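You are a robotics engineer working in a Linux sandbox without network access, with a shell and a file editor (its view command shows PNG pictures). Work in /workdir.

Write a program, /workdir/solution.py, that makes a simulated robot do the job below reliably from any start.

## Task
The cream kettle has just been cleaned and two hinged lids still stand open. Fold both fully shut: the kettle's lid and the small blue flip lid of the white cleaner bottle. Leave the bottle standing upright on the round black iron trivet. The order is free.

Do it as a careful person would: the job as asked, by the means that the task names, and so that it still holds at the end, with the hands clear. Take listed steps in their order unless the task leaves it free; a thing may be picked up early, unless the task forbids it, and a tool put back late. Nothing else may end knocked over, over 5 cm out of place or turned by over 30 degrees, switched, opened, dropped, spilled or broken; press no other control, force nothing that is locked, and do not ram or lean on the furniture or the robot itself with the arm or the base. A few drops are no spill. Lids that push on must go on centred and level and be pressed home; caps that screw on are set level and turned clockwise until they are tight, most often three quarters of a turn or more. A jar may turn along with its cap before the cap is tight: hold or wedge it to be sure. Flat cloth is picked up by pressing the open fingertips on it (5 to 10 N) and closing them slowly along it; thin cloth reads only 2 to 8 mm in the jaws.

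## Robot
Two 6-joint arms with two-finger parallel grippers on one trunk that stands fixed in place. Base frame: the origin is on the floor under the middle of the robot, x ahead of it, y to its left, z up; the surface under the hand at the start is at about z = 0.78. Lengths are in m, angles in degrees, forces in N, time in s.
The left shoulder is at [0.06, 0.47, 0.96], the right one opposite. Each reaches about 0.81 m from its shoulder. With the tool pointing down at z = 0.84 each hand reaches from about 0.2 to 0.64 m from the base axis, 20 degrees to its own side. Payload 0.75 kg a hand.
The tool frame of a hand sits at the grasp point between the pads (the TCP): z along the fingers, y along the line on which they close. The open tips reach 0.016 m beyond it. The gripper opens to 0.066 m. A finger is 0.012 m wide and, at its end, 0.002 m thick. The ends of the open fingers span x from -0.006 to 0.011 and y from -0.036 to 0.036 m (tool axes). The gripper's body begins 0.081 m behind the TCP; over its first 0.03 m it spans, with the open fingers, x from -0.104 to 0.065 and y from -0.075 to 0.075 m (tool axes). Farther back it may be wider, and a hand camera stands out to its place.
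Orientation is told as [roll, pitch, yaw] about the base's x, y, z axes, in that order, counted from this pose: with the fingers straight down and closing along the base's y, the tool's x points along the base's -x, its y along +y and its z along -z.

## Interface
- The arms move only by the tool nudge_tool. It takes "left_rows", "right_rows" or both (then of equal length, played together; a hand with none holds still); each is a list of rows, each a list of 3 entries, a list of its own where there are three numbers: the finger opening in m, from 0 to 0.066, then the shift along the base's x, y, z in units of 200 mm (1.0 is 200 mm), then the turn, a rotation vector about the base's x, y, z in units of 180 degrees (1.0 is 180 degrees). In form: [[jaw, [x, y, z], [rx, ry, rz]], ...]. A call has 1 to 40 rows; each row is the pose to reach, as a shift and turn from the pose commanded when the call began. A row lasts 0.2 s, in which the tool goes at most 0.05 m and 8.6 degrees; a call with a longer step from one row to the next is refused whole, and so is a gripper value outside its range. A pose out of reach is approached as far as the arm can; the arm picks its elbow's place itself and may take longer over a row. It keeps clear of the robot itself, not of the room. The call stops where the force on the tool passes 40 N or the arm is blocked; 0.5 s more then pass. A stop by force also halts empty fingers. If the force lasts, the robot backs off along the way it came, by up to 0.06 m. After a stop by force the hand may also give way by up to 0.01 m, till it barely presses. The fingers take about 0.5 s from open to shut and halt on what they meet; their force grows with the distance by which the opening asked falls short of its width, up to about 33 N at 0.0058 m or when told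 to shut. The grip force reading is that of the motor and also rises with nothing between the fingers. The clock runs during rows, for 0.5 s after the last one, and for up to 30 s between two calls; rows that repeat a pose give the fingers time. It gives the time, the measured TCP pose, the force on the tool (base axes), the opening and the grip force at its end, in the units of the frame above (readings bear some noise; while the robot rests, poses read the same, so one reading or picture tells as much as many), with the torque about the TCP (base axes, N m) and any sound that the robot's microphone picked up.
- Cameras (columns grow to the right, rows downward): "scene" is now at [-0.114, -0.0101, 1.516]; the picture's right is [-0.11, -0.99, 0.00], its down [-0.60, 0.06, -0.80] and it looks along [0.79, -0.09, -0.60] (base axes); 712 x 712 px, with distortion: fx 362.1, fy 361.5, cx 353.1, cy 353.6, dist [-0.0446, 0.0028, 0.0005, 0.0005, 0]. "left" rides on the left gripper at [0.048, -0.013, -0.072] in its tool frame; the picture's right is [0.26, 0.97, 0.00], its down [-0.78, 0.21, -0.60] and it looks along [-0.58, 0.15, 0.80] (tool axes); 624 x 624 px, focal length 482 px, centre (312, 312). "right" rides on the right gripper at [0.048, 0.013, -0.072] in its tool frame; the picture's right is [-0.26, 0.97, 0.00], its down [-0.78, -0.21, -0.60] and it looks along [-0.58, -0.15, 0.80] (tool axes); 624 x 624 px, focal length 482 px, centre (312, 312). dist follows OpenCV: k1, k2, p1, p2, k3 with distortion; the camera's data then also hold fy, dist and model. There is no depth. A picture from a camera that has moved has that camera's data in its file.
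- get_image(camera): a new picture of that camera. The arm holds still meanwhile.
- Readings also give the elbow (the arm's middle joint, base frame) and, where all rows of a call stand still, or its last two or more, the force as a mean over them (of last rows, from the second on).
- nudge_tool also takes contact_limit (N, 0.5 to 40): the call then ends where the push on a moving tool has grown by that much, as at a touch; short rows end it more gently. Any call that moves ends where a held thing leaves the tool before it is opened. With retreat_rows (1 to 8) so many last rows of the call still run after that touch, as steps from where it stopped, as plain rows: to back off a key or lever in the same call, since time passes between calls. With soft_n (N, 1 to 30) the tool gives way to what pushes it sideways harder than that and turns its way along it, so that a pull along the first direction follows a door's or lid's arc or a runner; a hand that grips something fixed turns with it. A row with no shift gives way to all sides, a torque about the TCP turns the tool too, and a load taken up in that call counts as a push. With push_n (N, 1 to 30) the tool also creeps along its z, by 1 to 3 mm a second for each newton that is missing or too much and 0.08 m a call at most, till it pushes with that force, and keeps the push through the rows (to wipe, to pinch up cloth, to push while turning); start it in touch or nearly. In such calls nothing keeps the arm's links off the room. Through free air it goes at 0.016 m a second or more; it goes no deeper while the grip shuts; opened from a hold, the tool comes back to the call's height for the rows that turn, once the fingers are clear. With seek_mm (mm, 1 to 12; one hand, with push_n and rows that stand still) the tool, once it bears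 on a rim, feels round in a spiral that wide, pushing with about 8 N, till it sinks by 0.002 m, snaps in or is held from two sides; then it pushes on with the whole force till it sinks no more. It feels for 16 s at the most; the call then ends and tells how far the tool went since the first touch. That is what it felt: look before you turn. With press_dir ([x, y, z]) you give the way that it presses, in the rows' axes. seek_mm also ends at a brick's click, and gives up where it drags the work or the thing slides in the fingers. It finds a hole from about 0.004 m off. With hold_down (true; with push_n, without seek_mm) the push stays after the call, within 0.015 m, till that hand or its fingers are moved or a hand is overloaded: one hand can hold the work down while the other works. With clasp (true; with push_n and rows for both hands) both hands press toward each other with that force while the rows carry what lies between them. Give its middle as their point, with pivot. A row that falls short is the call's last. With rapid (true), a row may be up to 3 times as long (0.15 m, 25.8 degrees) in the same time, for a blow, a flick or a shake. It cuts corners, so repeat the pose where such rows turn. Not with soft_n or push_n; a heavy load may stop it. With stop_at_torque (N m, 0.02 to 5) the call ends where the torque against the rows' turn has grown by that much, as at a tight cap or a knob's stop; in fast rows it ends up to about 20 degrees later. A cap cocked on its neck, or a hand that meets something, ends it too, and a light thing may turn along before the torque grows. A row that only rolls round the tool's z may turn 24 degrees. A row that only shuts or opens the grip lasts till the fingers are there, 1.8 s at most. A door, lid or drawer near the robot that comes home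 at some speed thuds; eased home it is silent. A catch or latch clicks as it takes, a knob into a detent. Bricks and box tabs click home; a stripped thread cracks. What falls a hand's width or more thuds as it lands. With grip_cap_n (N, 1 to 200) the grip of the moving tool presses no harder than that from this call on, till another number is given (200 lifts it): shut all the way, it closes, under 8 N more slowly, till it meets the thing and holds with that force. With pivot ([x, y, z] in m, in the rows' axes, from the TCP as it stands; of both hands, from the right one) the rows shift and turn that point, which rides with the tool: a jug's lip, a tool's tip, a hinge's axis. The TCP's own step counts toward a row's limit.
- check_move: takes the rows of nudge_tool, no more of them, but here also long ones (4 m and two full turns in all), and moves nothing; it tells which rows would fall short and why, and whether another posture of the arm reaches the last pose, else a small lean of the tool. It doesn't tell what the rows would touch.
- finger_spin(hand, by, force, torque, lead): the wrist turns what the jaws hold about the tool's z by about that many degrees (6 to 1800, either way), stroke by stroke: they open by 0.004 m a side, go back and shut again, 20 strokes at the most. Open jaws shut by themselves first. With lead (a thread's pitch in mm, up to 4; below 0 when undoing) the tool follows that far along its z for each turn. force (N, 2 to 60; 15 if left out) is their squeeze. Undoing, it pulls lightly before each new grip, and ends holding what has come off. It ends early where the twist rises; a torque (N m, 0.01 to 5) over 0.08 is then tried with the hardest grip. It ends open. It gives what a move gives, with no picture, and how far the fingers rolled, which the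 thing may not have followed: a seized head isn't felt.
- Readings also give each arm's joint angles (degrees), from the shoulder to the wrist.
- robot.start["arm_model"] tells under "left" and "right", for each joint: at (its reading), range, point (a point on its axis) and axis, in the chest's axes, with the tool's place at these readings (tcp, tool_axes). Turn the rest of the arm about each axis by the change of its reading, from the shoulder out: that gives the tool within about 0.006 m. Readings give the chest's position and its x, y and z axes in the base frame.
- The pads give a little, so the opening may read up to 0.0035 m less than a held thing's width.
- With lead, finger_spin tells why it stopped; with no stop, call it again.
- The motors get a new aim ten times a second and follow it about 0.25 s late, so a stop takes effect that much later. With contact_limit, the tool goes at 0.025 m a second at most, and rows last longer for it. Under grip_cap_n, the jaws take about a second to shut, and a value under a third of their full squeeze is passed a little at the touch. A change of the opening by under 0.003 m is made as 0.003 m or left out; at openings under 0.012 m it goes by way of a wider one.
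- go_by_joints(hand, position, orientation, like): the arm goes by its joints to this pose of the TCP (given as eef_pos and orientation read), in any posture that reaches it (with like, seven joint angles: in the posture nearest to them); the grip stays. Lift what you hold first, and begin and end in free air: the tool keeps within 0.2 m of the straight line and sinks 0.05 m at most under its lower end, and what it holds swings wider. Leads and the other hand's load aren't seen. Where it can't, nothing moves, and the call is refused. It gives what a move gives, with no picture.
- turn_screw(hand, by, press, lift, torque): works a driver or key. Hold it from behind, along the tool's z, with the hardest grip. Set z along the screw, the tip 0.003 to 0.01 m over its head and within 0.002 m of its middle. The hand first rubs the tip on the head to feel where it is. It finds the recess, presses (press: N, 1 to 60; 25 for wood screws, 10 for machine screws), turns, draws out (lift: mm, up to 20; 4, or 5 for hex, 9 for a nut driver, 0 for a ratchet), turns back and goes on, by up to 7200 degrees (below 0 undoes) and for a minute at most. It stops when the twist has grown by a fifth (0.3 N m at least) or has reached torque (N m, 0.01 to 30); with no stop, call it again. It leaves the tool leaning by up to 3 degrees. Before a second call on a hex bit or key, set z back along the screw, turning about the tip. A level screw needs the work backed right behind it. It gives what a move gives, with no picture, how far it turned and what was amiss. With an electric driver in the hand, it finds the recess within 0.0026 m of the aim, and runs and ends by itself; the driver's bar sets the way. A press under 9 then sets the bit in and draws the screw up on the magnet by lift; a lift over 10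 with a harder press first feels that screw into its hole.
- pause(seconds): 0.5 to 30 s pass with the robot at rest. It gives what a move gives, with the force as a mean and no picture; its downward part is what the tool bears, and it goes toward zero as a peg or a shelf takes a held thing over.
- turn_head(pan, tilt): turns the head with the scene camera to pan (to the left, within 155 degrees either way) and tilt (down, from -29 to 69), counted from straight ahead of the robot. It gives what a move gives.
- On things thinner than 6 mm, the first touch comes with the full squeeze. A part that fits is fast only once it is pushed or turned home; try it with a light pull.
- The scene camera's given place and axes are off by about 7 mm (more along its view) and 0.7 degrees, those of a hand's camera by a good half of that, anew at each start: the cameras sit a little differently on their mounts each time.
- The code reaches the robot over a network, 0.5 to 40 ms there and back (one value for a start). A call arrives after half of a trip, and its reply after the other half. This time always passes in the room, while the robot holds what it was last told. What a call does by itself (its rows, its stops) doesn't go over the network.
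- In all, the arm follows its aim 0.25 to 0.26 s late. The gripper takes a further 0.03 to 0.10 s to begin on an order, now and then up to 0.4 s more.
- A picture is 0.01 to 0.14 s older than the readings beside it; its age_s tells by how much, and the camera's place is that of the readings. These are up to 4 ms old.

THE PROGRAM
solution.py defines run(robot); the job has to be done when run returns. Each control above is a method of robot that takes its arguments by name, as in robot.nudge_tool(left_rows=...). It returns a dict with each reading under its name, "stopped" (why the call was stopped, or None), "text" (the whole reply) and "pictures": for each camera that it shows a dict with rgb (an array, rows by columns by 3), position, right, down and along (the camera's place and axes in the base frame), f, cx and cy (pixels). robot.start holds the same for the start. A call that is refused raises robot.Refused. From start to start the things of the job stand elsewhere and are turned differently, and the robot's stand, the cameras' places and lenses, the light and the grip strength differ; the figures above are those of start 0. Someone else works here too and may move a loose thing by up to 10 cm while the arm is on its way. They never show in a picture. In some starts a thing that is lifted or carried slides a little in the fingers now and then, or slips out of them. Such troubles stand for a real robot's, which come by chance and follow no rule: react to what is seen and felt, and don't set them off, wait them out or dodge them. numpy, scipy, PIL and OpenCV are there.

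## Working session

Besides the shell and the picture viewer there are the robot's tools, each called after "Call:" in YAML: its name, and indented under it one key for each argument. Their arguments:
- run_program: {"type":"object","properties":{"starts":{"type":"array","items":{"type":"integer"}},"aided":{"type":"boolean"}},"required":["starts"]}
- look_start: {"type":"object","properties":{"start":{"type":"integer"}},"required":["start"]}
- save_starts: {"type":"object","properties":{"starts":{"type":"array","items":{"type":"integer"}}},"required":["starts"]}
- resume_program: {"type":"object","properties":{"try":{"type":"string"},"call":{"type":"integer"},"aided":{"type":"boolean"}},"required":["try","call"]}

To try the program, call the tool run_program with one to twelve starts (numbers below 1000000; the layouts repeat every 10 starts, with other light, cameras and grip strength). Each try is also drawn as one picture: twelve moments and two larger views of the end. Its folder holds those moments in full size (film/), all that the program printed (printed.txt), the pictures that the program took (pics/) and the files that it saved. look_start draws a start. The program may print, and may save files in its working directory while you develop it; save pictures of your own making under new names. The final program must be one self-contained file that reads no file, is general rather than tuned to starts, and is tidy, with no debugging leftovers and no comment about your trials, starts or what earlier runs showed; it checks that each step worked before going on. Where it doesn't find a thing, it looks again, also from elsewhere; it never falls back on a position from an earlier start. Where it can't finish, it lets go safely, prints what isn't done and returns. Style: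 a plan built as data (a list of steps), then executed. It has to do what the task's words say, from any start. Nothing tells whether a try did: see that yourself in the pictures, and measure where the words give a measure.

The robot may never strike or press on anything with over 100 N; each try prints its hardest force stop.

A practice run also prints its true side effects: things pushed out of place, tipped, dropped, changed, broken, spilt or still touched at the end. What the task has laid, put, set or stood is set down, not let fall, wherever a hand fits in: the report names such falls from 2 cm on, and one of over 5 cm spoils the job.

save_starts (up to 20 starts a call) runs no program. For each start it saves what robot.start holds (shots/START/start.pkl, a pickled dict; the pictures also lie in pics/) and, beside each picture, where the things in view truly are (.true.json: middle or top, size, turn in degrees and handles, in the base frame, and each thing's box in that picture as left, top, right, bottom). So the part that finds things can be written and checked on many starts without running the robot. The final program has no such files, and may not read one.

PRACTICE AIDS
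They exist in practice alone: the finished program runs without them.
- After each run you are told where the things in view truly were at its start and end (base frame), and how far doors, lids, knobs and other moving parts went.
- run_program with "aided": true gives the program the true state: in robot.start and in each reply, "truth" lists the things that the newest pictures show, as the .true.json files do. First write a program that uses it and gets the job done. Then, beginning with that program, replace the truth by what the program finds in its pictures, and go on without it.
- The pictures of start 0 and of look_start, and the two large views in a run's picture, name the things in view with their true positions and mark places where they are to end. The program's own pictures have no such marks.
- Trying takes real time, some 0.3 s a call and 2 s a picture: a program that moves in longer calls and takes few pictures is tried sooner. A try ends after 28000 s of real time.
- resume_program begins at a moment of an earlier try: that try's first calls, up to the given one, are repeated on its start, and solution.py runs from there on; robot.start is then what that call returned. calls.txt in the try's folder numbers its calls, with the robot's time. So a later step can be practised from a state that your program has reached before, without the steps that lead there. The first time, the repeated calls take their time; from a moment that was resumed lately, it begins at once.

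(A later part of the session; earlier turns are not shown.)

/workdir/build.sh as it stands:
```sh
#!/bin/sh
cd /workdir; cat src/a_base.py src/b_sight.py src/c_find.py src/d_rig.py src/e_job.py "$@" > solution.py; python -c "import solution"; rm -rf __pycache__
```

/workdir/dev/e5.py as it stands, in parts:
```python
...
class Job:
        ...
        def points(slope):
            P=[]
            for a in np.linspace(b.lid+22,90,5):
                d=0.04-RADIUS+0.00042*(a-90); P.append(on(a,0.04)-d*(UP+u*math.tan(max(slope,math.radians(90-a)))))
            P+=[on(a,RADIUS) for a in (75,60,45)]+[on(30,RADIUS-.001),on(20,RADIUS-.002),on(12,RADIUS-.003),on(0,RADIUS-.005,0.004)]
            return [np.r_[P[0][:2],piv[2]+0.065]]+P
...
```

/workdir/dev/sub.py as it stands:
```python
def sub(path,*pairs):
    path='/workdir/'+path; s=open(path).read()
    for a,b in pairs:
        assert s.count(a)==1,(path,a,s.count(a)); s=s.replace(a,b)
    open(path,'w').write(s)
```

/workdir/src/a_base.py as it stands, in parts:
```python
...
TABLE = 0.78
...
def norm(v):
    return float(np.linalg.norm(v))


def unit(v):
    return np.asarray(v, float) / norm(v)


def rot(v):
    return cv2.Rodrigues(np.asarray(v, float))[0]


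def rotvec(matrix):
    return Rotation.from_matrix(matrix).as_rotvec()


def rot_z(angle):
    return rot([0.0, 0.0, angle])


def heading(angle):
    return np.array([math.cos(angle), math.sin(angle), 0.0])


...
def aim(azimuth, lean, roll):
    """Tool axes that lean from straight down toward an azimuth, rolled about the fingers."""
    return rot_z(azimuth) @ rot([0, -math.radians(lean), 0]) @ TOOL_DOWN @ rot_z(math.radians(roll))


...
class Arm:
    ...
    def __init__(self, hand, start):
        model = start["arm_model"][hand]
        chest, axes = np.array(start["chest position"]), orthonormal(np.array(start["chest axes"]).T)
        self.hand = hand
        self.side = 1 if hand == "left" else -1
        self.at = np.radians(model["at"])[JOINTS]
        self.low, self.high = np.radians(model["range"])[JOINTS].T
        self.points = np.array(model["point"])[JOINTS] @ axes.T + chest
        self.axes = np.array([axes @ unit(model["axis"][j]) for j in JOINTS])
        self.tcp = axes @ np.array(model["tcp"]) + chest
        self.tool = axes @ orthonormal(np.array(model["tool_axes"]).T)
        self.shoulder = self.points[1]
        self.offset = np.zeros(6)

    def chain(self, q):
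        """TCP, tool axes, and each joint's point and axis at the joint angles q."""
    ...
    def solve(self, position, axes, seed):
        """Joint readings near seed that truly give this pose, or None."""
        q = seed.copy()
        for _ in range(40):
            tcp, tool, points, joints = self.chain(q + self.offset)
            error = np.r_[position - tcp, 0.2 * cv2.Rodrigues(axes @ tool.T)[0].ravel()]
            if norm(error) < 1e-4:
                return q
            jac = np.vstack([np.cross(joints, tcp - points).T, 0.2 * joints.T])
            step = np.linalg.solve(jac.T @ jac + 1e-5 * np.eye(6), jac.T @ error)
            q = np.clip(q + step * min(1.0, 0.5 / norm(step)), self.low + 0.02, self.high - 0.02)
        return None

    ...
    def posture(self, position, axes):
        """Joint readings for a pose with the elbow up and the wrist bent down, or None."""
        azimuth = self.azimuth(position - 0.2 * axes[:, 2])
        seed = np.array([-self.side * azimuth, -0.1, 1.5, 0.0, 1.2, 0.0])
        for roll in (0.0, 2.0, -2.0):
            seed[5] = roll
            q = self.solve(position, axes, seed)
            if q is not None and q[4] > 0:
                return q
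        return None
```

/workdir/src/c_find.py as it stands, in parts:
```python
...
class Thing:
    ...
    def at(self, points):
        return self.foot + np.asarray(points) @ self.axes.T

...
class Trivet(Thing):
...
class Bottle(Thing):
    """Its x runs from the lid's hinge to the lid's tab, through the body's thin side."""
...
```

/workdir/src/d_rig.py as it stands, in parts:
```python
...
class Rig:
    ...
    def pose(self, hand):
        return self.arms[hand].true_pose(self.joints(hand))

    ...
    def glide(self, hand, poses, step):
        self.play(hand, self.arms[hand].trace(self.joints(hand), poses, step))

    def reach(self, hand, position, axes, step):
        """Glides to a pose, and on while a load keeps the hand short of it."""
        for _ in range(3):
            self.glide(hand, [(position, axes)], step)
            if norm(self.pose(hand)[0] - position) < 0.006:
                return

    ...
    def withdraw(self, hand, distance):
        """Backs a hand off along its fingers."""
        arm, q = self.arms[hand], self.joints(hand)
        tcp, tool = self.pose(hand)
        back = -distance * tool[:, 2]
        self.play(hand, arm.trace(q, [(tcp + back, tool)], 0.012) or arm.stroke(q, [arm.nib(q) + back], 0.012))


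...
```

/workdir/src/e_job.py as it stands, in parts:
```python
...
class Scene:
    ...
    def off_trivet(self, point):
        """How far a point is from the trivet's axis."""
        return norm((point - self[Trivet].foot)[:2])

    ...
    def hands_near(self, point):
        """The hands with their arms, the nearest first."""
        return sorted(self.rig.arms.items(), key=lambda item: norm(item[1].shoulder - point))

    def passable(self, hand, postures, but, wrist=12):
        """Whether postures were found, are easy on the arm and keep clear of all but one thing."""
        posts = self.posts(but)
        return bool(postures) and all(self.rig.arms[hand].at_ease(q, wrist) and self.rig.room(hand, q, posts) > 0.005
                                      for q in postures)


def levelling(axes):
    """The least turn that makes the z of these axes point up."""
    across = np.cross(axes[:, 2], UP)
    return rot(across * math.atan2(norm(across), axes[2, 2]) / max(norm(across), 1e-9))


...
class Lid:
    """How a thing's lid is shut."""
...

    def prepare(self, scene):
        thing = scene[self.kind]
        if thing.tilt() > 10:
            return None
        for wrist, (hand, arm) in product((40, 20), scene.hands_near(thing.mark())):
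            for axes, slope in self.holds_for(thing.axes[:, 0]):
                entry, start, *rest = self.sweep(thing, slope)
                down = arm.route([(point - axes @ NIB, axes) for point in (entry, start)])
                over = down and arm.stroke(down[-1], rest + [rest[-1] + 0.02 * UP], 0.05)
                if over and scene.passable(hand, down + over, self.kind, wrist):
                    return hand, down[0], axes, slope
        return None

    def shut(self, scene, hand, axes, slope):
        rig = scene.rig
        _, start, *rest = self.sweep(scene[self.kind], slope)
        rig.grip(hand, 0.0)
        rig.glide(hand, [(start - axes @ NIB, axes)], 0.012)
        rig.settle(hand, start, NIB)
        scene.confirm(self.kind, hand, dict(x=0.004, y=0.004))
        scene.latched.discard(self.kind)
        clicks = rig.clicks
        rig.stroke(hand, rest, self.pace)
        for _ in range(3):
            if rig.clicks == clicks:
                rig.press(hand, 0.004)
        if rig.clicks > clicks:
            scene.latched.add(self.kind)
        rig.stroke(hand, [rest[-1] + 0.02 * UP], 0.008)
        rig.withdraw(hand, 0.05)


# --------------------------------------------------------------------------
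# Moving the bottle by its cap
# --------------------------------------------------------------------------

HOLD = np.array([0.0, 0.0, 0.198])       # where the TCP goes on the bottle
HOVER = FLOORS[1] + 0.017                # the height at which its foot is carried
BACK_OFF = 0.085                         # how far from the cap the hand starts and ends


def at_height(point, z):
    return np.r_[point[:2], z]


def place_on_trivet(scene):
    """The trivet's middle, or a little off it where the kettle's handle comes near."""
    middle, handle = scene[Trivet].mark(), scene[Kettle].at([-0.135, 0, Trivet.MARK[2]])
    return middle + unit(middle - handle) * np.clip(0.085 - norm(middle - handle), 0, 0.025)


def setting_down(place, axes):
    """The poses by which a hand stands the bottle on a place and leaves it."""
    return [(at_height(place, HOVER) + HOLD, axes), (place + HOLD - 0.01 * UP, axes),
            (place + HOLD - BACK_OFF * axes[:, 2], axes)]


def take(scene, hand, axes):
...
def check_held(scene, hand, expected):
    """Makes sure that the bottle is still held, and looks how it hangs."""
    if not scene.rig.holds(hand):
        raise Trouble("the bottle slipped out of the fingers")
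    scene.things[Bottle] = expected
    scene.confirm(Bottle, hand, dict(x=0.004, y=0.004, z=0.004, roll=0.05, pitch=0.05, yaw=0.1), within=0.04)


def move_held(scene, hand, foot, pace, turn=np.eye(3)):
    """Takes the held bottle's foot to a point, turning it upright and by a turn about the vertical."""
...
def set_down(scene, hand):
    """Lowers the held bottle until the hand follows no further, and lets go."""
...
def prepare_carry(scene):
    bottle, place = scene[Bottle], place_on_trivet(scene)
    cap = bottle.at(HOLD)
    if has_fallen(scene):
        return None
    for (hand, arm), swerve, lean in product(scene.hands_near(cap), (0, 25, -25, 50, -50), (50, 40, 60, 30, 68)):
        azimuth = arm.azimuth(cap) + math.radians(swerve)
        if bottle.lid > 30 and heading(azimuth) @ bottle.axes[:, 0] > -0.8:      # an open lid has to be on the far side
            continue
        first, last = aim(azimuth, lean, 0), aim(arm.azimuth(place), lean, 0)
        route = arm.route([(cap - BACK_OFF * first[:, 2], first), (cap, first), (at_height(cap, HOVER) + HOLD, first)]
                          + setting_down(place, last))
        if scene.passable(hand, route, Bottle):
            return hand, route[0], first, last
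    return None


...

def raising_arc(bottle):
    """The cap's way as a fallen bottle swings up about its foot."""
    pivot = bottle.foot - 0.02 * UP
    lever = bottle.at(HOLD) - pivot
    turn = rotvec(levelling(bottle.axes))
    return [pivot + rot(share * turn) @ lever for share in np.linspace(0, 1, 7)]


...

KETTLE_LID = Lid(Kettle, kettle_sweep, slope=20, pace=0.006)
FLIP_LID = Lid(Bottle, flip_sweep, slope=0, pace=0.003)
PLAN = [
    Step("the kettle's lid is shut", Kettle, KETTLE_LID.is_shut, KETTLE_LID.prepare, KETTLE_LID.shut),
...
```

```bash
cd /workdir; python - <<'E'
exec(open('dev/sub.py').read())
sub('src/a_base.py',
('''        self.shoulder = self.points[1]
''','''        self.shoulder = self.points[1]
        self.length = norm(self.points[2] - self.points[1]) + norm(self.points[4] - self.points[2])
        self.hand_length = norm(self.tcp - self.points[4])
'''),
('''        q = seed.copy()
        for _ in range(40):''','''        if norm(position - self.hand_length * axes[:, 2] - self.shoulder) > self.length:
            return None
        q = seed.copy()
        for _ in range(40):'''),
('self.azimuth(position - 0.2 * axes[:, 2])','self.azimuth(position - self.hand_length * axes[:, 2])'))
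s=open('src/e_job.py').read()
a=s.index('def raising_arc('); b=s.index('# ----',a)
s=s[:a]+'''def raising_arc(cap, place, first, last):
    """Poses that take a fallen bottle's cap up and over until the bottle hangs above a place."""
    way, turn = at_height(place, HOVER) + HOLD - cap, rotvec(last @ first.T)
    return [(cap + way * [1 - math.cos(a), 1 - math.cos(a), math.sin(a)], rot(turn * math.sin(a)) @ first)
            for a in np.radians([15, 30, 45, 60, 75, 90])]


def prepare_raising(scene):
    bottle = scene[Bottle]
    cap, along = bottle.at(HOLD), unit(bottle.axes[:, 2] * [1, 1, 0])
    lain_on = [at_height(bottle.foot + distance * along, TABLE) for distance in (0.0, 0.05, 0.1, 0.15, 0.2)]
    places = [place for place in lain_on if scene.off_trivet(place) > Trivet.RADIUS + 0.055] + [place_on_trivet(scene)]
    for place, (hand, arm), roll in product(places, scene.hands_near(cap), (0, 180)):
        leaning = [aim(math.atan2(along[1], along[0]), lean, roll) for lean in (0, 25, -25, 45, -45)]
        for first, last in product(leaning, leaning):
            route = arm.route([(cap - BACK_OFF * first[:, 2], first), (cap, first)]
                              + raising_arc(cap, place, first, last) + setting_down(place, last))
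            if scene.passable(hand, route, Bottle):
                return hand, route[0], first, last, place
    return None


def raise_bottle(scene, hand, first, last, place):
    """Lifts a fallen bottle by its cap, so that it swings upright between the fingers, and stands it on a place."""
    rig = scene.rig
    take(scene, hand, first)
    bottle = scene[Bottle]
    arc = raising_arc(bottle.at(HOLD), place, first, last)
    rig.glide(hand, arc, 0.008)
    rig.reach(hand, *arc[-1], 0.005)
    check_held(scene, hand, Bottle(rig.pose(hand)[0] - HOLD, levelling(bottle.axes) @ bottle.axes, bottle.lid))
    move_held(scene, hand, at_height(place, HOVER), 0.005)
    set_down(scene, hand)
    rig.withdraw(hand, BACK_OFF)


'''+s[b:]
open('src/e_job.py','w').write(s)
sub('src/e_job.py',
('''    def prepare(self, scene):
        thing = scene[self.kind]
''','''    def prepare(self, scene, thing=None):
        thing = thing or scene[self.kind]
'''),
('''    for (hand, arm), swerve, lean in product(scene.hands_near(cap), (0, 25, -25, 50, -50), (50, 40, 60, 30, 68)):
        azimuth = arm.azimuth(cap) + math.radians(swerve)
        if bottle.lid > 30 and heading(azimuth) @ bottle.axes[:, 0] > -0.8:      # an open lid has to be on the far side
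            continue
        first, last = aim(azimuth, lean, 0), aim(arm.azimuth(place), lean, 0)
        route = arm.route([(cap - BACK_OFF * first[:, 2], first), (cap, first), (at_height(cap, HOVER) + HOLD, first)]
                          + setting_down(place, last))
        if scene.passable(hand, route, Bottle):
            return hand, route[0], first, last
    return None
''','''    for (hand, arm), swerve, veer in product(scene.hands_near(cap), SWERVES, SWERVES):
        start, end = arm.azimuth(cap) + swerve, arm.azimuth(place) + veer
        # A lid that is still open has to be on the far side of the fingers, and within reach afterwards.
        placed = Bottle(place, rot_z(end - start) @ bottle.axes, bottle.lid)
        if bottle.lid > 30 and (heading(start) @ bottle.axes[:, 0] > -0.8 or not FLIP_LID.prepare(scene, placed)):
            continue
        for lean in (50, 40, 60, 30, 68):
            first, last = aim(start, lean, 0), aim(end, lean, 0)
            route = arm.route([(cap - BACK_OFF * first[:, 2], first), (cap, first),
                               (at_height(cap, HOVER) + HOLD, first)] + setting_down(place, last))
            if scene.passable(hand, route, Bottle):
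                return hand, route[0], first, last
    return None
'''),
('''# how far from the cap the hand starts and ends
''','''# how far from the cap the hand starts and ends
SWERVES = np.radians([0, 25, -25, 50, -50])      # how far the fingers may point aside from the arm
'''),
('''KETTLE_LID = Lid(Kettle, kettle_sweep, slope=20, pace=0.006)
FLIP_LID = Lid(Bottle, flip_sweep, slope=0, pace=0.003)
''',''),
('''        rig.withdraw(hand, 0.05)
''','''        rig.withdraw(hand, 0.05)


KETTLE_LID = Lid(Kettle, kettle_sweep, slope=20, pace=0.006)
FLIP_LID = Lid(Bottle, flip_sweep, slope=0, pace=0.003)
'''))
E
./build.sh dev/spy.py; cd dev; python t20.py 0 v > /tmp/a.txt & python t20.py 1 > /tmp/b.txt; wait; cat /tmp/a.txt /tmp/b.txt
```

```text
0 [ 0.572 -0.215] -154 no flip; carry True flip then ('left', 2) 0.2s
0 no raising [ 0.479 -0.153] [0.404 0.033] 0.8s
0 no raising [ 0.475 -0.087] [ 0.631 -0.213] 0.8s
0 no raising [ 0.478 -0.14 ] [0.352 0.015] 1.8s
0 no raising [ 0.478 -0.137] [0.389 0.042] 1.0s
0 no raising [ 0.479 -0.167] [0.373 0.003] 3.0s
0 no raising [ 0.48  -0.191] [ 0.637 -0.316] 1.2s
1 no raising [ 0.385 -0.141] [ 0.535 -0.008] 0.2s
2 no raising [ 0.476 -0.261] [ 0.676 -0.248] 0.6s
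2 no raising [ 0.472 -0.232] [ 0.648 -0.137] 0.7s
2 no raising [ 0.48  -0.284] [ 0.669 -0.351] 1.2s
3 [ 0.522 -0.252] -154 no flip; carry True flip then ('left', 2) 0.2s
3 no raising [ 0.461 -0.106] [0.537 0.079] 0.2s
3 no raising [ 0.46  -0.118] [0.527 0.071] 0.2s
3 no raising [ 0.459 -0.128] [ 0.639 -0.04 ] 0.4s
4 no raising [ 0.431 -0.131] [0.559 0.023] 0.1s
5 no raising [ 0.472 -0.056] [0.545 0.131] 0.2s
5 no raising [ 0.475 -0.129] [ 0.637 -0.245] 0.9s
5 no raising [ 0.473 -0.073] [0.563 0.105] 0.0s
5 no raising [ 0.474 -0.118] [ 0.663 -0.185] 0.7s
5 no raising [ 0.472 -0.054] [0.575 0.118] 0.1s
6 no raising [ 0.379 -0.222] [ 0.552 -0.122] 0.5s
7 no raising [ 0.445 -0.242] [ 0.398 -0.048] 1.3s
7 no raising [ 0.453 -0.188] [ 0.564 -0.021] 0.2s
8 [ 0.438 -0.108] -162 no flip; carry True flip then ('left', 7) 1.4s
8 no raising [ 0.504 -0.127] [0.395 0.041] 1.0s
8 no raising [ 0.511 -0.065] [0.685 0.033] 1.1s
8 no raising [ 0.503 -0.132] [ 0.691 -0.2  ] 1.2s
8 no raising [ 0.506 -0.108] [ 0.705 -0.093] 0.5s
8 no raising [ 0.512 -0.055] [0.593 0.128] 0.0s
8 no raising [ 0.512 -0.056] [ 0.673 -0.174] 0.1s
9 [ 0.49  -0.221] -167 no flip; carry True flip then ('left', -2) 0.8s
9 no raising [ 0.448 -0.146] [0.378 0.041] 1.0s
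9 no raising [ 0.447 -0.156] [0.543 0.02 ] 0.3s
9 no raising [ 0.446 -0.164] [ 0.59  -0.025] 0.7s
Counter({('direct', True): 116, ('raise', True): 62, ('raise', False): 31, ('via trivet', True, True): 4})
0 [ 0.468 -0.151] -129 no flip; carry True flip then ('left', -4) 0.2s
0 [ 0.472 -0.167] -133 no flip; carry True flip then ('left', -3) 0.2s
2 [ 0.529 -0.247] -146 no flip; carry True flip then ('right', 10) 0.7s
2 [ 0.529 -0.369] -166 no flip; carry True flip then ('left', 4) 1.1s
3 [ 0.542 -0.146] 160 no flip; carry True flip then ('left', 4) 0.5s
5 [ 0.528 -0.114] -147 no flip; carry True flip then ('left', 4) 0.2s
5 [ 0.532 -0.117] 163 no flip; carry True flip then ('left', 4) 0.4s
5 [ 0.525 -0.141] -115 no flip; carry True flip then ('left', -2) 0.1s
7 [ 0.499 -0.277] -146 no flip; carry True flip then ('left', -1) 0.9s
8 [ 0.562 -0.174] -118 no flip; carry True flip then ('left', 3) 0.2s
8 [ 0.586 -0.178] -120 no flip; carry True flip then ('left', 3) 0.2s
9 [ 0.491 -0.119] -157 no flip; carry True flip then ('left', -2) 0.5s
Counter({('direct', True): 108, ('raise', True): 61, ('raise', False): 35, ('via trivet', True, True): 12})
```

Call:
run_program:
  starts: [27,28,29,30,32,33,36,34]
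  aided: true

```text
start 27: the program ran to its end; ended at 174 s after 86 calls; force stops 0; side effects: none; picture: runs/012_start27/film.png
truly, at the start (base frame, m): kettle lid middle [0.471, 0.077, 1.036], turned to 82.0 degrees (shut 0.0, open 82.0); cream cleaner flip lid middle [0.408, -0.263, 1.002], turned to 120.0 degrees (shut 0.0, open 150.0); cream cleaner middle [0.441, -0.268, 0.883], turned 82.0 degrees; trivet top [0.47, -0.08, 0.798], turned -90.0 degrees; wooden spatula middle [0.33, 0.55, 0.786], turned -90.0 degrees; trivet middle [0.47, -0.08, 0.789], turned -90.0 degrees
truly, at the end (base frame, m): kettle lid middle [0.471, 0.126, 0.979], turned to -0.0 degrees (shut 0.0, open 82.0); cream cleaner flip lid middle [0.468, -0.089, 1.008], turned to -0.0 degrees (shut 0.0, open 150.0); cream cleaner middle [0.468, -0.089, 0.901], turned 99.0 degrees; trivet top [0.47, -0.08, 0.798], turned -90.0 degrees
truly, parts that move: kettle lid turns from 0 (shut) to 82 (open) degrees: 82 at the start, -0 to 82 on the way, -0 at the end; cream cleaner flip lid turns from 0 (shut) to 150 (open) degrees: 120 at the start, -0 to 120 on the way, -0 at the end; kettle switch turns from 0 (shut) to 14 (open) degrees: 0 at the start, 0 to 0 on the way, 0 at the end; hob power key slides from 0 (shut) to 2 (open) mm: -0 at the start, -0 to -0 on the way, -0 at the end; hob plus key slides from 0 (shut) to 2 (open) mm: -0 at the start, -0 to -0 on the way, -0 at the end; hob minus key slides from 0 (shut) to 2 (open) mm: -0 at the start, -0 to -0 on the way, -0 at the end
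The job is done.

start 28: the program ran to its end; ended at 273 s after 135 calls; force stops 0; side effects: none; picture: runs/012_start28/film.png
truly, at the start (base frame, m): kettle lid middle [0.521, 0.177, 1.036], turned to 82.0 degrees (shut 0.0, open 82.0); cream cleaner flip lid middle [0.468, -0.151, 1.002], turned to 120.0 degrees (shut 0.0, open 150.0); cream cleaner middle [0.5, -0.16, 0.883], turned 74.0 degrees; trivet top [0.52, 0.02, 0.798], turned -90.0 degrees; wooden spatula middle [0.38, 0.65, 0.786], turned -90.0 degrees
truly, at the end (base frame, m): kettle lid middle [0.521, 0.226, 0.979], turned to -0.0 degrees (shut 0.0, open 82.0); cream cleaner flip lid middle [0.502, -0.17, 0.99], turned to -0.0 degrees (shut 0.0, open 150.0); cream cleaner middle [0.502, -0.17, 0.883], turned 91.0 degrees; trivet top [0.52, 0.02, 0.798], turned -90.0 degrees
truly, parts that move: kettle lid turns from 0 (shut) to 82 (open) degrees: 82 at the start, -0 to 82 on the way, -0 at the end; cream cleaner flip lid turns from 0 (shut) to 150 (open) degrees: 120 at the start, -0 to 120 on the way, -0 at the end; kettle switch turns from 0 (shut) to 14 (open) degrees: 0 at the start, 0 to 0 on the way, 0 at the end; hob minus key slides from 0 (shut) to 2 (open) mm: -0 at the start, -0 to -0 on the way, -0 at the end; hob plus key slides from 0 (shut) to 2 (open) mm: -0 at the start, -0 to -0 on the way, -0 at the end; hob power key slides from 0 (shut) to 2 (open) mm: -0 at the start, -0 to -0 on the way, -0 at the end
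Setback in seeing that the bottle stands on the trivet: the right hand was stopped: stopped in row 5 (right hand): the held thing left the tool; the commanded pose is now the measured one.
Setback in seeing that the bottle stands on the trivet: the bottle is not where it was.
Setback in seeing that the bottle stands on the trivet: the bottle is not where it was.
Setback in seeing that the bottle stands on the trivet: the bottle is not where it was.
Setback in seeing that the bottle stands on the trivet: the bottle is not where it was.
Setback in seeing that the bottle stands on the trivet: the bottle is not where it was.
Setback in seeing that the bottle stands on the trivet: the bottle is not where it was.
Not seen to be done: the bottle stands on the trivet.

start 29: the program ran to its end; ended at 171 s after 84 calls; force stops 0; side effects: none; picture: runs/012_start29/film.png
truly, at the start (base frame, m): kettle lid middle [0.471, 0.177, 1.036], turned to 82.0 degrees (shut 0.0, open 82.0); cream cleaner flip lid middle [0.412, -0.179, 1.002], turned to 120.0 degrees (shut 0.0, open 150.0); cream cleaner middle [0.445, -0.173, 0.883], turned 100.0 degrees; trivet top [0.47, 0.02, 0.798], turned -90.0 degrees; kettle switch middle [0.373, 0.174, 0.802], turned to 0.0 degrees (shut 0.0, open 14.0); kettle middle [0.47, 0.198, 0.878], turned -90.0 degrees; trivet middle [0.47, 0.02, 0.789], turned -90.0 degrees
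truly, at the end (base frame, m): kettle lid middle [0.471, 0.226, 0.979], turned to -0.0 degrees (shut 0.0, open 82.0); cream cleaner flip lid middle [0.467, 0.015, 1.008], turned to -0.0 degrees (shut 0.0, open 150.0); cream cleaner middle [0.467, 0.015, 0.901], turned 113.0 degrees; trivet top [0.47, 0.02, 0.798], turned -90.0 degrees
truly, parts that move: kettle lid turns from 0 (shut) to 82 (open) degrees: 82 at the start, -0 to 82 on the way, -0 at the end; cream cleaner flip lid turns from 0 (shut) to 150 (open) degrees: 120 at the start, -0 to 120 on the way, -0 at the end; kettle switch turns from 0 (shut) to 14 (open) degrees: 0 at the start, 0 to 0 on the way, 0 at the end; hob minus key slides from 0 (shut) to 2 (open) mm: -0 at the start, -0 to -0 on the way, -0 at the end; hob plus key slides from 0 (shut) to 2 (open) mm: -0 at the start, -0 to -0 on the way, -0 at the end; hob power key slides from 0 (shut) to 2 (open) mm: -0 at the start, -0 to -0 on the way, -0 at the end
The job is done.

start 30: the program ran to its end; ended at 173 s after 82 calls; force stops 0; side effects: none; picture: runs/012_start30/film.png
truly, at the start (base frame, m): kettle lid middle [0.471, 0.177, 1.036], turned to 82.0 degrees (shut 0.0, open 82.0); cream cleaner flip lid middle [0.5, -0.196, 1.002], turned to 120.0 degrees (shut 0.0, open 150.0); cream cleaner middle [0.482, -0.224, 0.883], turned -33.0 degrees; trivet top [0.47, 0.02, 0.798], turned -90.0 degrees; wooden spatula middle [0.33, 0.65, 0.786], turned -90.0 degrees; trivet middle [0.47, 0.02, 0.789], turned -90.0 degrees
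truly, at the end (base frame, m): kettle lid middle [0.471, 0.226, 0.979], turned to -0.0 degrees (shut 0.0, open 82.0); cream cleaner flip lid middle [0.461, 0.007, 1.008], turned to -0.0 degrees (shut 0.0, open 150.0); cream cleaner middle [0.461, 0.008, 0.901], turned -14.0 degrees; trivet top [0.47, 0.02, 0.798], turned -90.0 degrees
truly, parts that move: kettle lid turns from 0 (shut) to 82 (open) degrees: 82 at the start, -0 to 82 on the way, -0 at the end; cream cleaner flip lid turns from 0 (shut) to 150 (open) degrees: 120 at the start, -0 to 120 on the way, -0 at the end; kettle switch turns from 0 (shut) to 14 (open) degrees: 0 at the start, 0 to 0 on the way, 0 at the end; hob minus key slides from 0 (shut) to 2 (open) mm: -0 at the start, -0 to -0 on the way, -0 at the end; hob plus key slides from 0 (shut) to 2 (open) mm: -0 at the start, -0 to -0 on the way, -0 at the end; hob power key slides from 0 (shut) to 2 (open) mm: -0 at the start, -0 to -0 on the way, -0 at the end
The job is done.

start 32: the program ran to its end; ended at 174 s after 83 calls; force stops 0; side effects: none; picture: runs/012_start32/film.png
truly, at the start (base frame, m): kettle lid middle [0.471, 0.077, 1.036], turned to 82.0 degrees (shut 0.0, open 82.0); cream cleaner flip lid middle [0.466, -0.326, 1.002], turned to 120.0 degrees (shut 0.0, open 150.0); cream cleaner middle [0.482, -0.297, 0.883], turned 152.0 degrees; trivet top [0.456, -0.131, 0.798], turned 6.0 degrees; wooden spatula middle [0.33, 0.55, 0.786], turned -90.0 degrees; trivet middle [0.456, -0.131, 0.789], turned 6.0 degrees
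truly, at the end (base frame, m): kettle lid middle [0.471, 0.127, 0.979], turned to -0.0 degrees (shut 0.0, open 82.0); cream cleaner flip lid middle [0.447, -0.128, 1.008], turned to -0.0 degrees (shut 0.0, open 150.0); cream cleaner middle [0.447, -0.129, 0.901], turned 170.0 degrees; trivet top [0.456, -0.131, 0.798], turned 6.0 degrees
truly, parts that move: kettle lid turns from 0 (shut) to 82 (open) degrees: 82 at the start, -0 to 82 on the way, -0 at the end; cream cleaner flip lid turns from 0 (shut) to 150 (open) degrees: 120 at the start, -0 to 120 on the way, -0 at the end; kettle switch turns from 0 (shut) to 14 (open) degrees: 0 at the start, 0 to 0 on the way, 0 at the end; hob minus key slides from 0 (shut) to 2 (open) mm: -0 at the start, -0 to -0 on the way, -0 at the end; hob power key slides from 0 (shut) to 2 (open) mm: -0 at the start, -0 to -0 on the way, -0 at the end; hob plus key slides from 0 (shut) to 2 (open) mm: -0 at the start, -0 to -0 on the way, -0 at the end
The job is done.

start 33: the program ran to its end; ended at 173 s after 82 calls; force stops 0; side effects: none; picture: runs/012_start33/film.png
truly, at the start (base frame, m): kettle lid middle [0.471, 0.177, 1.036], turned to 82.0 degrees (shut 0.0, open 82.0); cream cleaner flip lid middle [0.427, -0.172, 1.002], turned to 120.0 degrees (shut 0.0, open 150.0); cream cleaner middle [0.455, -0.191, 0.883], turned 55.0 degrees; trivet top [0.47, 0.02, 0.798], turned -90.0 degrees; wooden spatula middle [0.33, 0.65, 0.786], turned -90.0 degrees
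truly, at the end (base frame, m): kettle lid middle [0.471, 0.226, 0.979], turned to -0.0 degrees (shut 0.0, open 82.0); cream cleaner flip lid middle [0.467, 0.008, 1.008], turned to -0.0 degrees (shut 0.0, open 150.0); cream cleaner middle [0.467, 0.008, 0.901], turned 70.0 degrees; trivet top [0.47, 0.02, 0.798], turned -90.0 degrees
truly, parts that move: kettle lid turns from 0 (shut) to 82 (open) degrees: 82 at the start, -0 to 82 on the way, -0 at the end; cream cleaner flip lid turns from 0 (shut) to 150 (open) degrees: 120 at the start, -0 to 120 on the way, -0 at the end; kettle switch turns from 0 (shut) to 14 (open) degrees: 0 at the start, 0 to 0 on the way, 0 at the end; hob minus key slides from 0 (shut) to 2 (open) mm: -0 at the start, -0 to -0 on the way, -0 at the end; hob plus key slides from 0 (shut) to 2 (open) mm: -0 at the start, -0 to -0 on the way, -0 at the end; hob power key slides from 0 (shut) to 2 (open) mm: -0 at the start, -0 to -0 on the way, -0 at the end
The job is done.

start 36: the program ran to its end; ended at 173 s after 86 calls; force stops 0; side effects: none; picture: runs/012_start36/film.png
truly, at the start (base frame, m): kettle lid middle [0.471, 0.077, 1.036], turned to 82.0 degrees (shut 0.0, open 82.0); cream cleaner flip lid middle [0.321, -0.259, 1.002], turned to 120.0 degrees (shut 0.0, open 150.0); cream cleaner middle [0.354, -0.26, 0.883], turned 89.0 degrees; trivet top [0.47, -0.08, 0.798], turned -90.0 degrees; wooden spatula middle [0.33, 0.55, 0.786], turned -90.0 degrees; trivet middle [0.47, -0.08, 0.789], turned -90.0 degrees
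truly, at the end (base frame, m): kettle lid middle [0.471, 0.127, 0.979], turned to -0.0 degrees (shut 0.0, open 82.0); cream cleaner flip lid middle [0.466, -0.088, 1.008], turned to -0.0 degrees (shut 0.0, open 150.0); cream cleaner middle [0.466, -0.088, 0.901], turned 96.0 degrees; trivet top [0.47, -0.08, 0.798], turned -90.0 degrees
truly, parts that move: kettle lid turns from 0 (shut) to 82 (open) degrees: 82 at the start, -0 to 82 on the way, -0 at the end; cream cleaner flip lid turns from 0 (shut) to 150 (open) degrees: 120 at the start, -0 to 120 on the way, -0 at the end; kettle switch turns from 0 (shut) to 14 (open) degrees: 0 at the start, 0 to 0 on the way, 0 at the end; hob power key slides from 0 (shut) to 2 (open) mm: -0 at the start, -0 to -0 on the way, -0 at the end; hob plus key slides from 0 (shut) to 2 (open) mm: -0 at the start, -0 to -0 on the way, -0 at the end; hob minus key slides from 0 (shut) to 2 (open) mm: -0 at the start, -0 to -0 on the way, -0 at the end
The job is done.

start 34: the program ran to its end; ended at 170 s after 81 calls; force stops 0; side effects: none; picture: runs/012_start34/film.png
truly, at the start (base frame, m): kettle lid middle [0.521, 0.127, 1.036], turned to 82.0 degrees (shut 0.0, open 82.0); cream cleaner flip lid middle [0.394, -0.186, 1.002], turned to 120.0 degrees (shut 0.0, open 150.0); cream cleaner middle [0.366, -0.204, 0.883], turned -57.0 degrees; trivet top [0.52, -0.03, 0.798], turned -90.0 degrees; wooden spatula middle [0.38, 0.6, 0.786], turned -90.0 degrees
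truly, at the end (base frame, m): kettle lid middle [0.521, 0.176, 0.979], turned to -0.0 degrees (shut 0.0, open 82.0); cream cleaner flip lid middle [0.51, -0.035, 1.008], turned to -0.0 degrees (shut 0.0, open 150.0); cream cleaner middle [0.51, -0.035, 0.901], turned -46.0 degrees; trivet top [0.52, -0.03, 0.798], turned -90.0 degrees
truly, parts that move: kettle lid turns from 0 (shut) to 82 (open) degrees: 82 at the start, -0 to 82 on the way, -0 at the end; cream cleaner flip lid turns from 0 (shut) to 150 (open) degrees: 120 at the start, -0 to 120 on the way, -0 at the end; kettle switch turns from 0 (shut) to 14 (open) degrees: 0 at the start, 0 to 0 on the way, 0 at the end; hob minus key slides from 0 (shut) to 2 (open) mm: -0 at the start, -0 to -0 on the way, -0 at the end; hob plus key slides from 0 (shut) to 2 (open) mm: -0 at the start, -0 to -0 on the way, -0 at the end; hob power key slides from 0 (shut) to 2 (open) mm: -0 at the start, -0 to -0 on the way, -0 at the end
The job is done.
```

```bash
cd /workdir; ls; ls runs | tail -20; cat runs/012_start28/notes.txt; cat runs/012_start28/printed.txt | head -50
```

```text
build.sh
dev
m0.png
m1.png
m2.png
pics
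runs
shots
solution.py
src
start0
007_start8
008_start4
009_start4
009_start5
009_start8
010_start0
011_start21
011_start22
011_start23
011_start24
011_start25
011_start26
012_start27
012_start28
012_start29
012_start30
012_start32
012_start33
012_start34
012_start36
[20] find 9 kettle [0.5194 0.2257 0.78  ] yaw 89 tilt 0.0 lid 82 | true lid 82.0 edges 0.49 of 5.66 7.5s
[20] find 9 bottle [ 0.4951 -0.1622  0.78  ] yaw -15 tilt 0.0 lid 120 | centre err [-5. -2.  0.] true yaw -16.0 tilt 0 lid 120.0 edges 0.50 of 1.49 4.8s
[20] find 9 trivet [0.5165 0.0207 0.78  ] yaw 0 tilt 0.0 lid 0 edges 0.40 of 2.02 1.6s
[20] STEP the kettle's lid is shut left [ 40.  28.  41.  -8.  83. 124.] lean 30 slope 29 0.0s
[23] close 0.9mm kettle [0.519 0.225 0.78 ] yaw 89 tilt 0.0 lid 82 | true lid 82.0 edges 0.42 of 1.22 jaw 0.0660
[27] close 1.5mm kettle [0.5201 0.226  0.78  ] yaw 89 tilt 0.0 lid 82 | true lid 82.0 edges 0.48 of 0.80 jaw 0.0000
[28] heard: click
[34] find 3 kettle [0.5192 0.2247 0.78  ] yaw 88 tilt 0.0 lid 0 | true lid -0.0 edges 0.46 of 2.30 0.7s
[34] find 3 bottle [ 0.4962 -0.1629  0.78  ] yaw -16 tilt 0.0 lid 122 | centre err [-4. -3.  0.] true yaw -16.0 tilt 0 lid 120.0 edges 0.49 of 0.62 1.0s
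[34] find 3 trivet [0.5144 0.0116 0.78  ] yaw 0 tilt 0.0 lid 0 edges 0.36 of 0.67 0.2s
[34] STEP the bottle's flip lid is shut right [ 46.  28.  49. -11.  99.  57.] lean 10 slope 3 0.0s
[37] close 1.8mm bottle [ 0.4975 -0.1641  0.78  ] yaw -18 tilt 0.0 lid 125 | centre err [-2. -4.  0.] true yaw -16.0 tilt 0 lid 120.0 edges 0.43 of 0.33 jaw 0.0660
[43] close 0.7mm bottle [ 0.4974 -0.1634  0.78  ] yaw -18 tilt 0.0 lid 125 | centre err [-3. -3.  0.] true yaw -16.0 tilt 0 lid 120.0 edges 0.52 of 0.10 jaw 0.0000
[45] heard: click
[51] find 3 bottle [ 0.4963 -0.1639  0.78  ] yaw -13 tilt 0.0 lid 0 | centre err [-4. -4.  0.] true yaw -16.0 tilt 0 lid -0.0 edges 0.50 of 0.59 0.9s
[51] STEP the bottle stands on the trivet right [ 36.  -0. 102.  -1.  36.  -2.] lean 40  0.0s
[54] close 0.6mm bottle [ 0.496  -0.1633  0.78  ] yaw -25 tilt 0.0 lid 0 | centre err [-4. -3.  0.] true yaw -16.0 tilt 0 lid -0.0 edges 0.51 of 0.29 jaw 0.0660
[57] close 0.3mm bottle [ 0.4962 -0.1635  0.78  ] yaw -24 tilt 0.0 lid 0 | centre err [-4. -4.  0.] true yaw -16.0 tilt 0 lid -0.0 edges 0.46 of 0.20 jaw 0.0660
[64] stopped in row 5 (right hand): the held thing left the tool; the commanded pose is now the measured one
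[69] find 3 bottle [ 0.4874 -0.1536  0.7814] yaw 56 tilt 6.1 lid 0 | centre err [-9.  7.  1.] true yaw 1.0 tilt 0 lid -0.0 edges 0.39 of 0.58 0.8s
[69] STEP the bottle stands on the trivet right [ 35.  -1. 103.  -1.  36.  -2.] lean 40  0.0s
[72] close 1.0mm bottle [ 0.4875 -0.1543  0.7814] yaw 54 tilt 6.1 lid 0 | centre err [-10.   6.   1.] true yaw 1.0 tilt 0 lid -0.0 edges 0.39 of 0.29 jaw 0.0660
[75] confirm FAILED bottle [ 0.4893 -0.1537  0.7814] yaw 50 tilt 6.1 lid 0 | centre err [-8.  6.  1.] true yaw 1.0 tilt 0 lid -0.0 edges 0.28 of 0.22 0.5mm
[80] find 3 bottle [ 0.4872 -0.1534  0.781 ] yaw 56 tilt 6.1 lid 0 | centre err [-10.   7.   0.] true yaw 1.0 tilt 0 lid -0.0 edges 0.39 of 0.58 0.8s
[80] find 3 trivet [0.5147 0.019  0.78  ] yaw 0 tilt 0.0 lid 0 edges 0.37 of 0.66 0.1s
[80] STEP the bottle stands on the trivet right [ 35.  -1. 103.  -1.  36.  -2.] lean 40  0.0s
[83] close 0.7mm bottle [ 0.4879 -0.1538  0.781 ] yaw 54 tilt 6.1 lid 0 | centre err [-9.  6.  0.] true yaw 1.0 tilt 0 lid -0.0 edges 0.39 of 0.29 jaw 0.0660
[86] confirm FAILED bottle [ 0.4898 -0.1533  0.781 ] yaw 49 tilt 6.1 lid 0 | centre err [-8.  6.  0.] true yaw 1.0 tilt 0 lid -0.0 edges 0.28 of 0.20 0.4mm
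[91] find 3 bottle [ 0.4865 -0.1528  0.7812] yaw 55 tilt 6.3 lid 0 | centre err [-10.   7.   1.] true yaw 1.0 tilt 0 lid -0.0 edges 0.39 of 0.58 0.9s
[91] STEP the bottle stands on the trivet right [ 35.  -1. 103.  -1.  36.  -2.] lean 40  0.0s
[94] close 0.9mm bottle [ 0.4873 -0.1534  0.7812] yaw 54 tilt 6.3 lid 0 | centre err [-9.  7.  1.] true yaw 1.0 tilt 0 lid -0.0 edges 0.39 of 0.29 jaw 0.0660
[97] confirm FAILED bottle [ 0.4882 -0.153   0.7812] yaw 50 tilt 6.3 lid 0 | centre err [-9.  7.  1.] true yaw 1.0 tilt 0 lid -0.0 edges 0.28 of 0.20 0.4mm
[102] find 3 bottle [ 0.4868 -0.153   0.7811] yaw 55 tilt 6.2 lid 0 | centre err [-10.   7.   0.] true yaw 1.0 tilt 0 lid -0.0 edges 0.39 of 0.58 0.8s
[102] find 3 trivet [0.514  0.0118 0.78  ] yaw 0 tilt 0.0 lid 0 edges 0.37 of 0.66 0.1s
[102] STEP the bottle stands on the trivet right [ 35.  -1. 103.  -1.  36.  -2.] lean 40  0.0s
[105] close 1.1mm bottle [ 0.4868 -0.154   0.7811] yaw 55 tilt 6.2 lid 0 | centre err [-10.   6.   0.] true yaw 1.0 tilt 0 lid -0.0 edges 0.39 of 0.29 jaw 0.0660
[108] confirm FAILED bottle [ 0.487  -0.1538  0.7811] yaw 54 tilt 6.2 lid 0 | centre err [-10.   6.   0.] true yaw 1.0 tilt 0 lid -0.0 edges 0.27 of 0.21 0.1mm
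[113] find 3 bottle [ 0.4868 -0.1535  0.781 ] yaw 56 tilt 6.1 lid 0 | centre err [-10.   7.   0.] true yaw 1.0 tilt 0 lid -0.0 edges 0.39 of 0.58 0.8s
[113] STEP the bottle stands on the trivet right [ 35.  -1. 103.  -1.  36.  -2.] lean 40  0.0s
[116] close 1.2mm bottle [ 0.4878 -0.1542  0.781 ] yaw 53 tilt 6.1 lid 0 | centre err [-9.  6.  0.] true yaw 1.0 tilt 0 lid -0.0 edges 0.40 of 0.29 jaw 0.0660
[119] confirm FAILED bottle [ 0.4887 -0.1537  0.781 ] yaw 51 tilt 6.1 lid 0 | centre err [-9.  6.  0.] true yaw 1.0 tilt 0 lid -0.0 edges 0.29 of 0.20 0.1mm
[124] find 3 bottle [ 0.4872 -0.1535  0.7811] yaw 56 tilt 6.0 lid 0 | centre err [-10.   7.   1.] true yaw 1.0 tilt 0 lid -0.0 edges 0.39 of 0.58 0.8s
[124] STEP the bottle stands on the trivet right [ 35.  -1. 103.  -1.  36.  -2.] lean 40  0.0s
[127] close 1.1mm bottle [ 0.4885 -0.154   0.7811] yaw 52 tilt 6.0 lid 0 | centre err [-9.  6.  1.] true yaw 1.0 tilt 0 lid -0.0 edges 0.38 of 0.29 jaw 0.0660
[130] confirm FAILED bottle [ 0.489  -0.1536  0.7811] yaw 51 tilt 6.0 lid 0 | centre err [-9.  7.  1.] true yaw 1.0 tilt 0 lid -0.0 edges 0.27 of 0.21 0.3mm
[135] find 3 bottle [ 0.4868 -0.153   0.7812] yaw 55 tilt 6.2 lid 0 | centre err [-10.   7.   1.] true yaw 1.0 tilt 0 lid -0.0 edges 0.39 of 0.58 0.8s
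[135] {'kettle': ['0.49', '0.46', '0.45', '0.47', '0.46', '0.46', '0.45', '0.46', '0.47', '0.46'], 'bottle': ['0.50', '0.49', '0.50', '0.39', '0.39', '0.39', '0.39', '0.39', '0.39', '0.39'], 'trivet': ['0.40', '0.36', '0.36', '0.34', '0.37', '0.36', '0.37', '0.35', '0.35', '0.35'], 'close': ['0.42', '0.48', '0.43', '0.52', '0.51', '0.46', '0.39', '0.39', '0.39', '0.39', '0.40', '0.38']}
Setback in seeing that the bottle stands on the trivet: the right hand was stopped: stopped in row 5 (right hand): the held thing left the tool; the commanded pose is now the measured one.
Setback in seeing that the bottle stands on the trivet: the bottle is not where it was.
Setback in seeing that the bottle stands on the trivet: the bottle is not where it was.
Setback in seeing that the bottle stands on the trivet: the bottle is not where it was.
Setback in seeing that the bottle stands on the trivet: the bottle is not where it was.
Setback in seeing that the bottle stands on the trivet: the bottle is not where it was.
Setback in seeing that the bottle stands on the trivet: the bottle is not where it was.
Not seen to be done: the bottle stands on the trivet.
```

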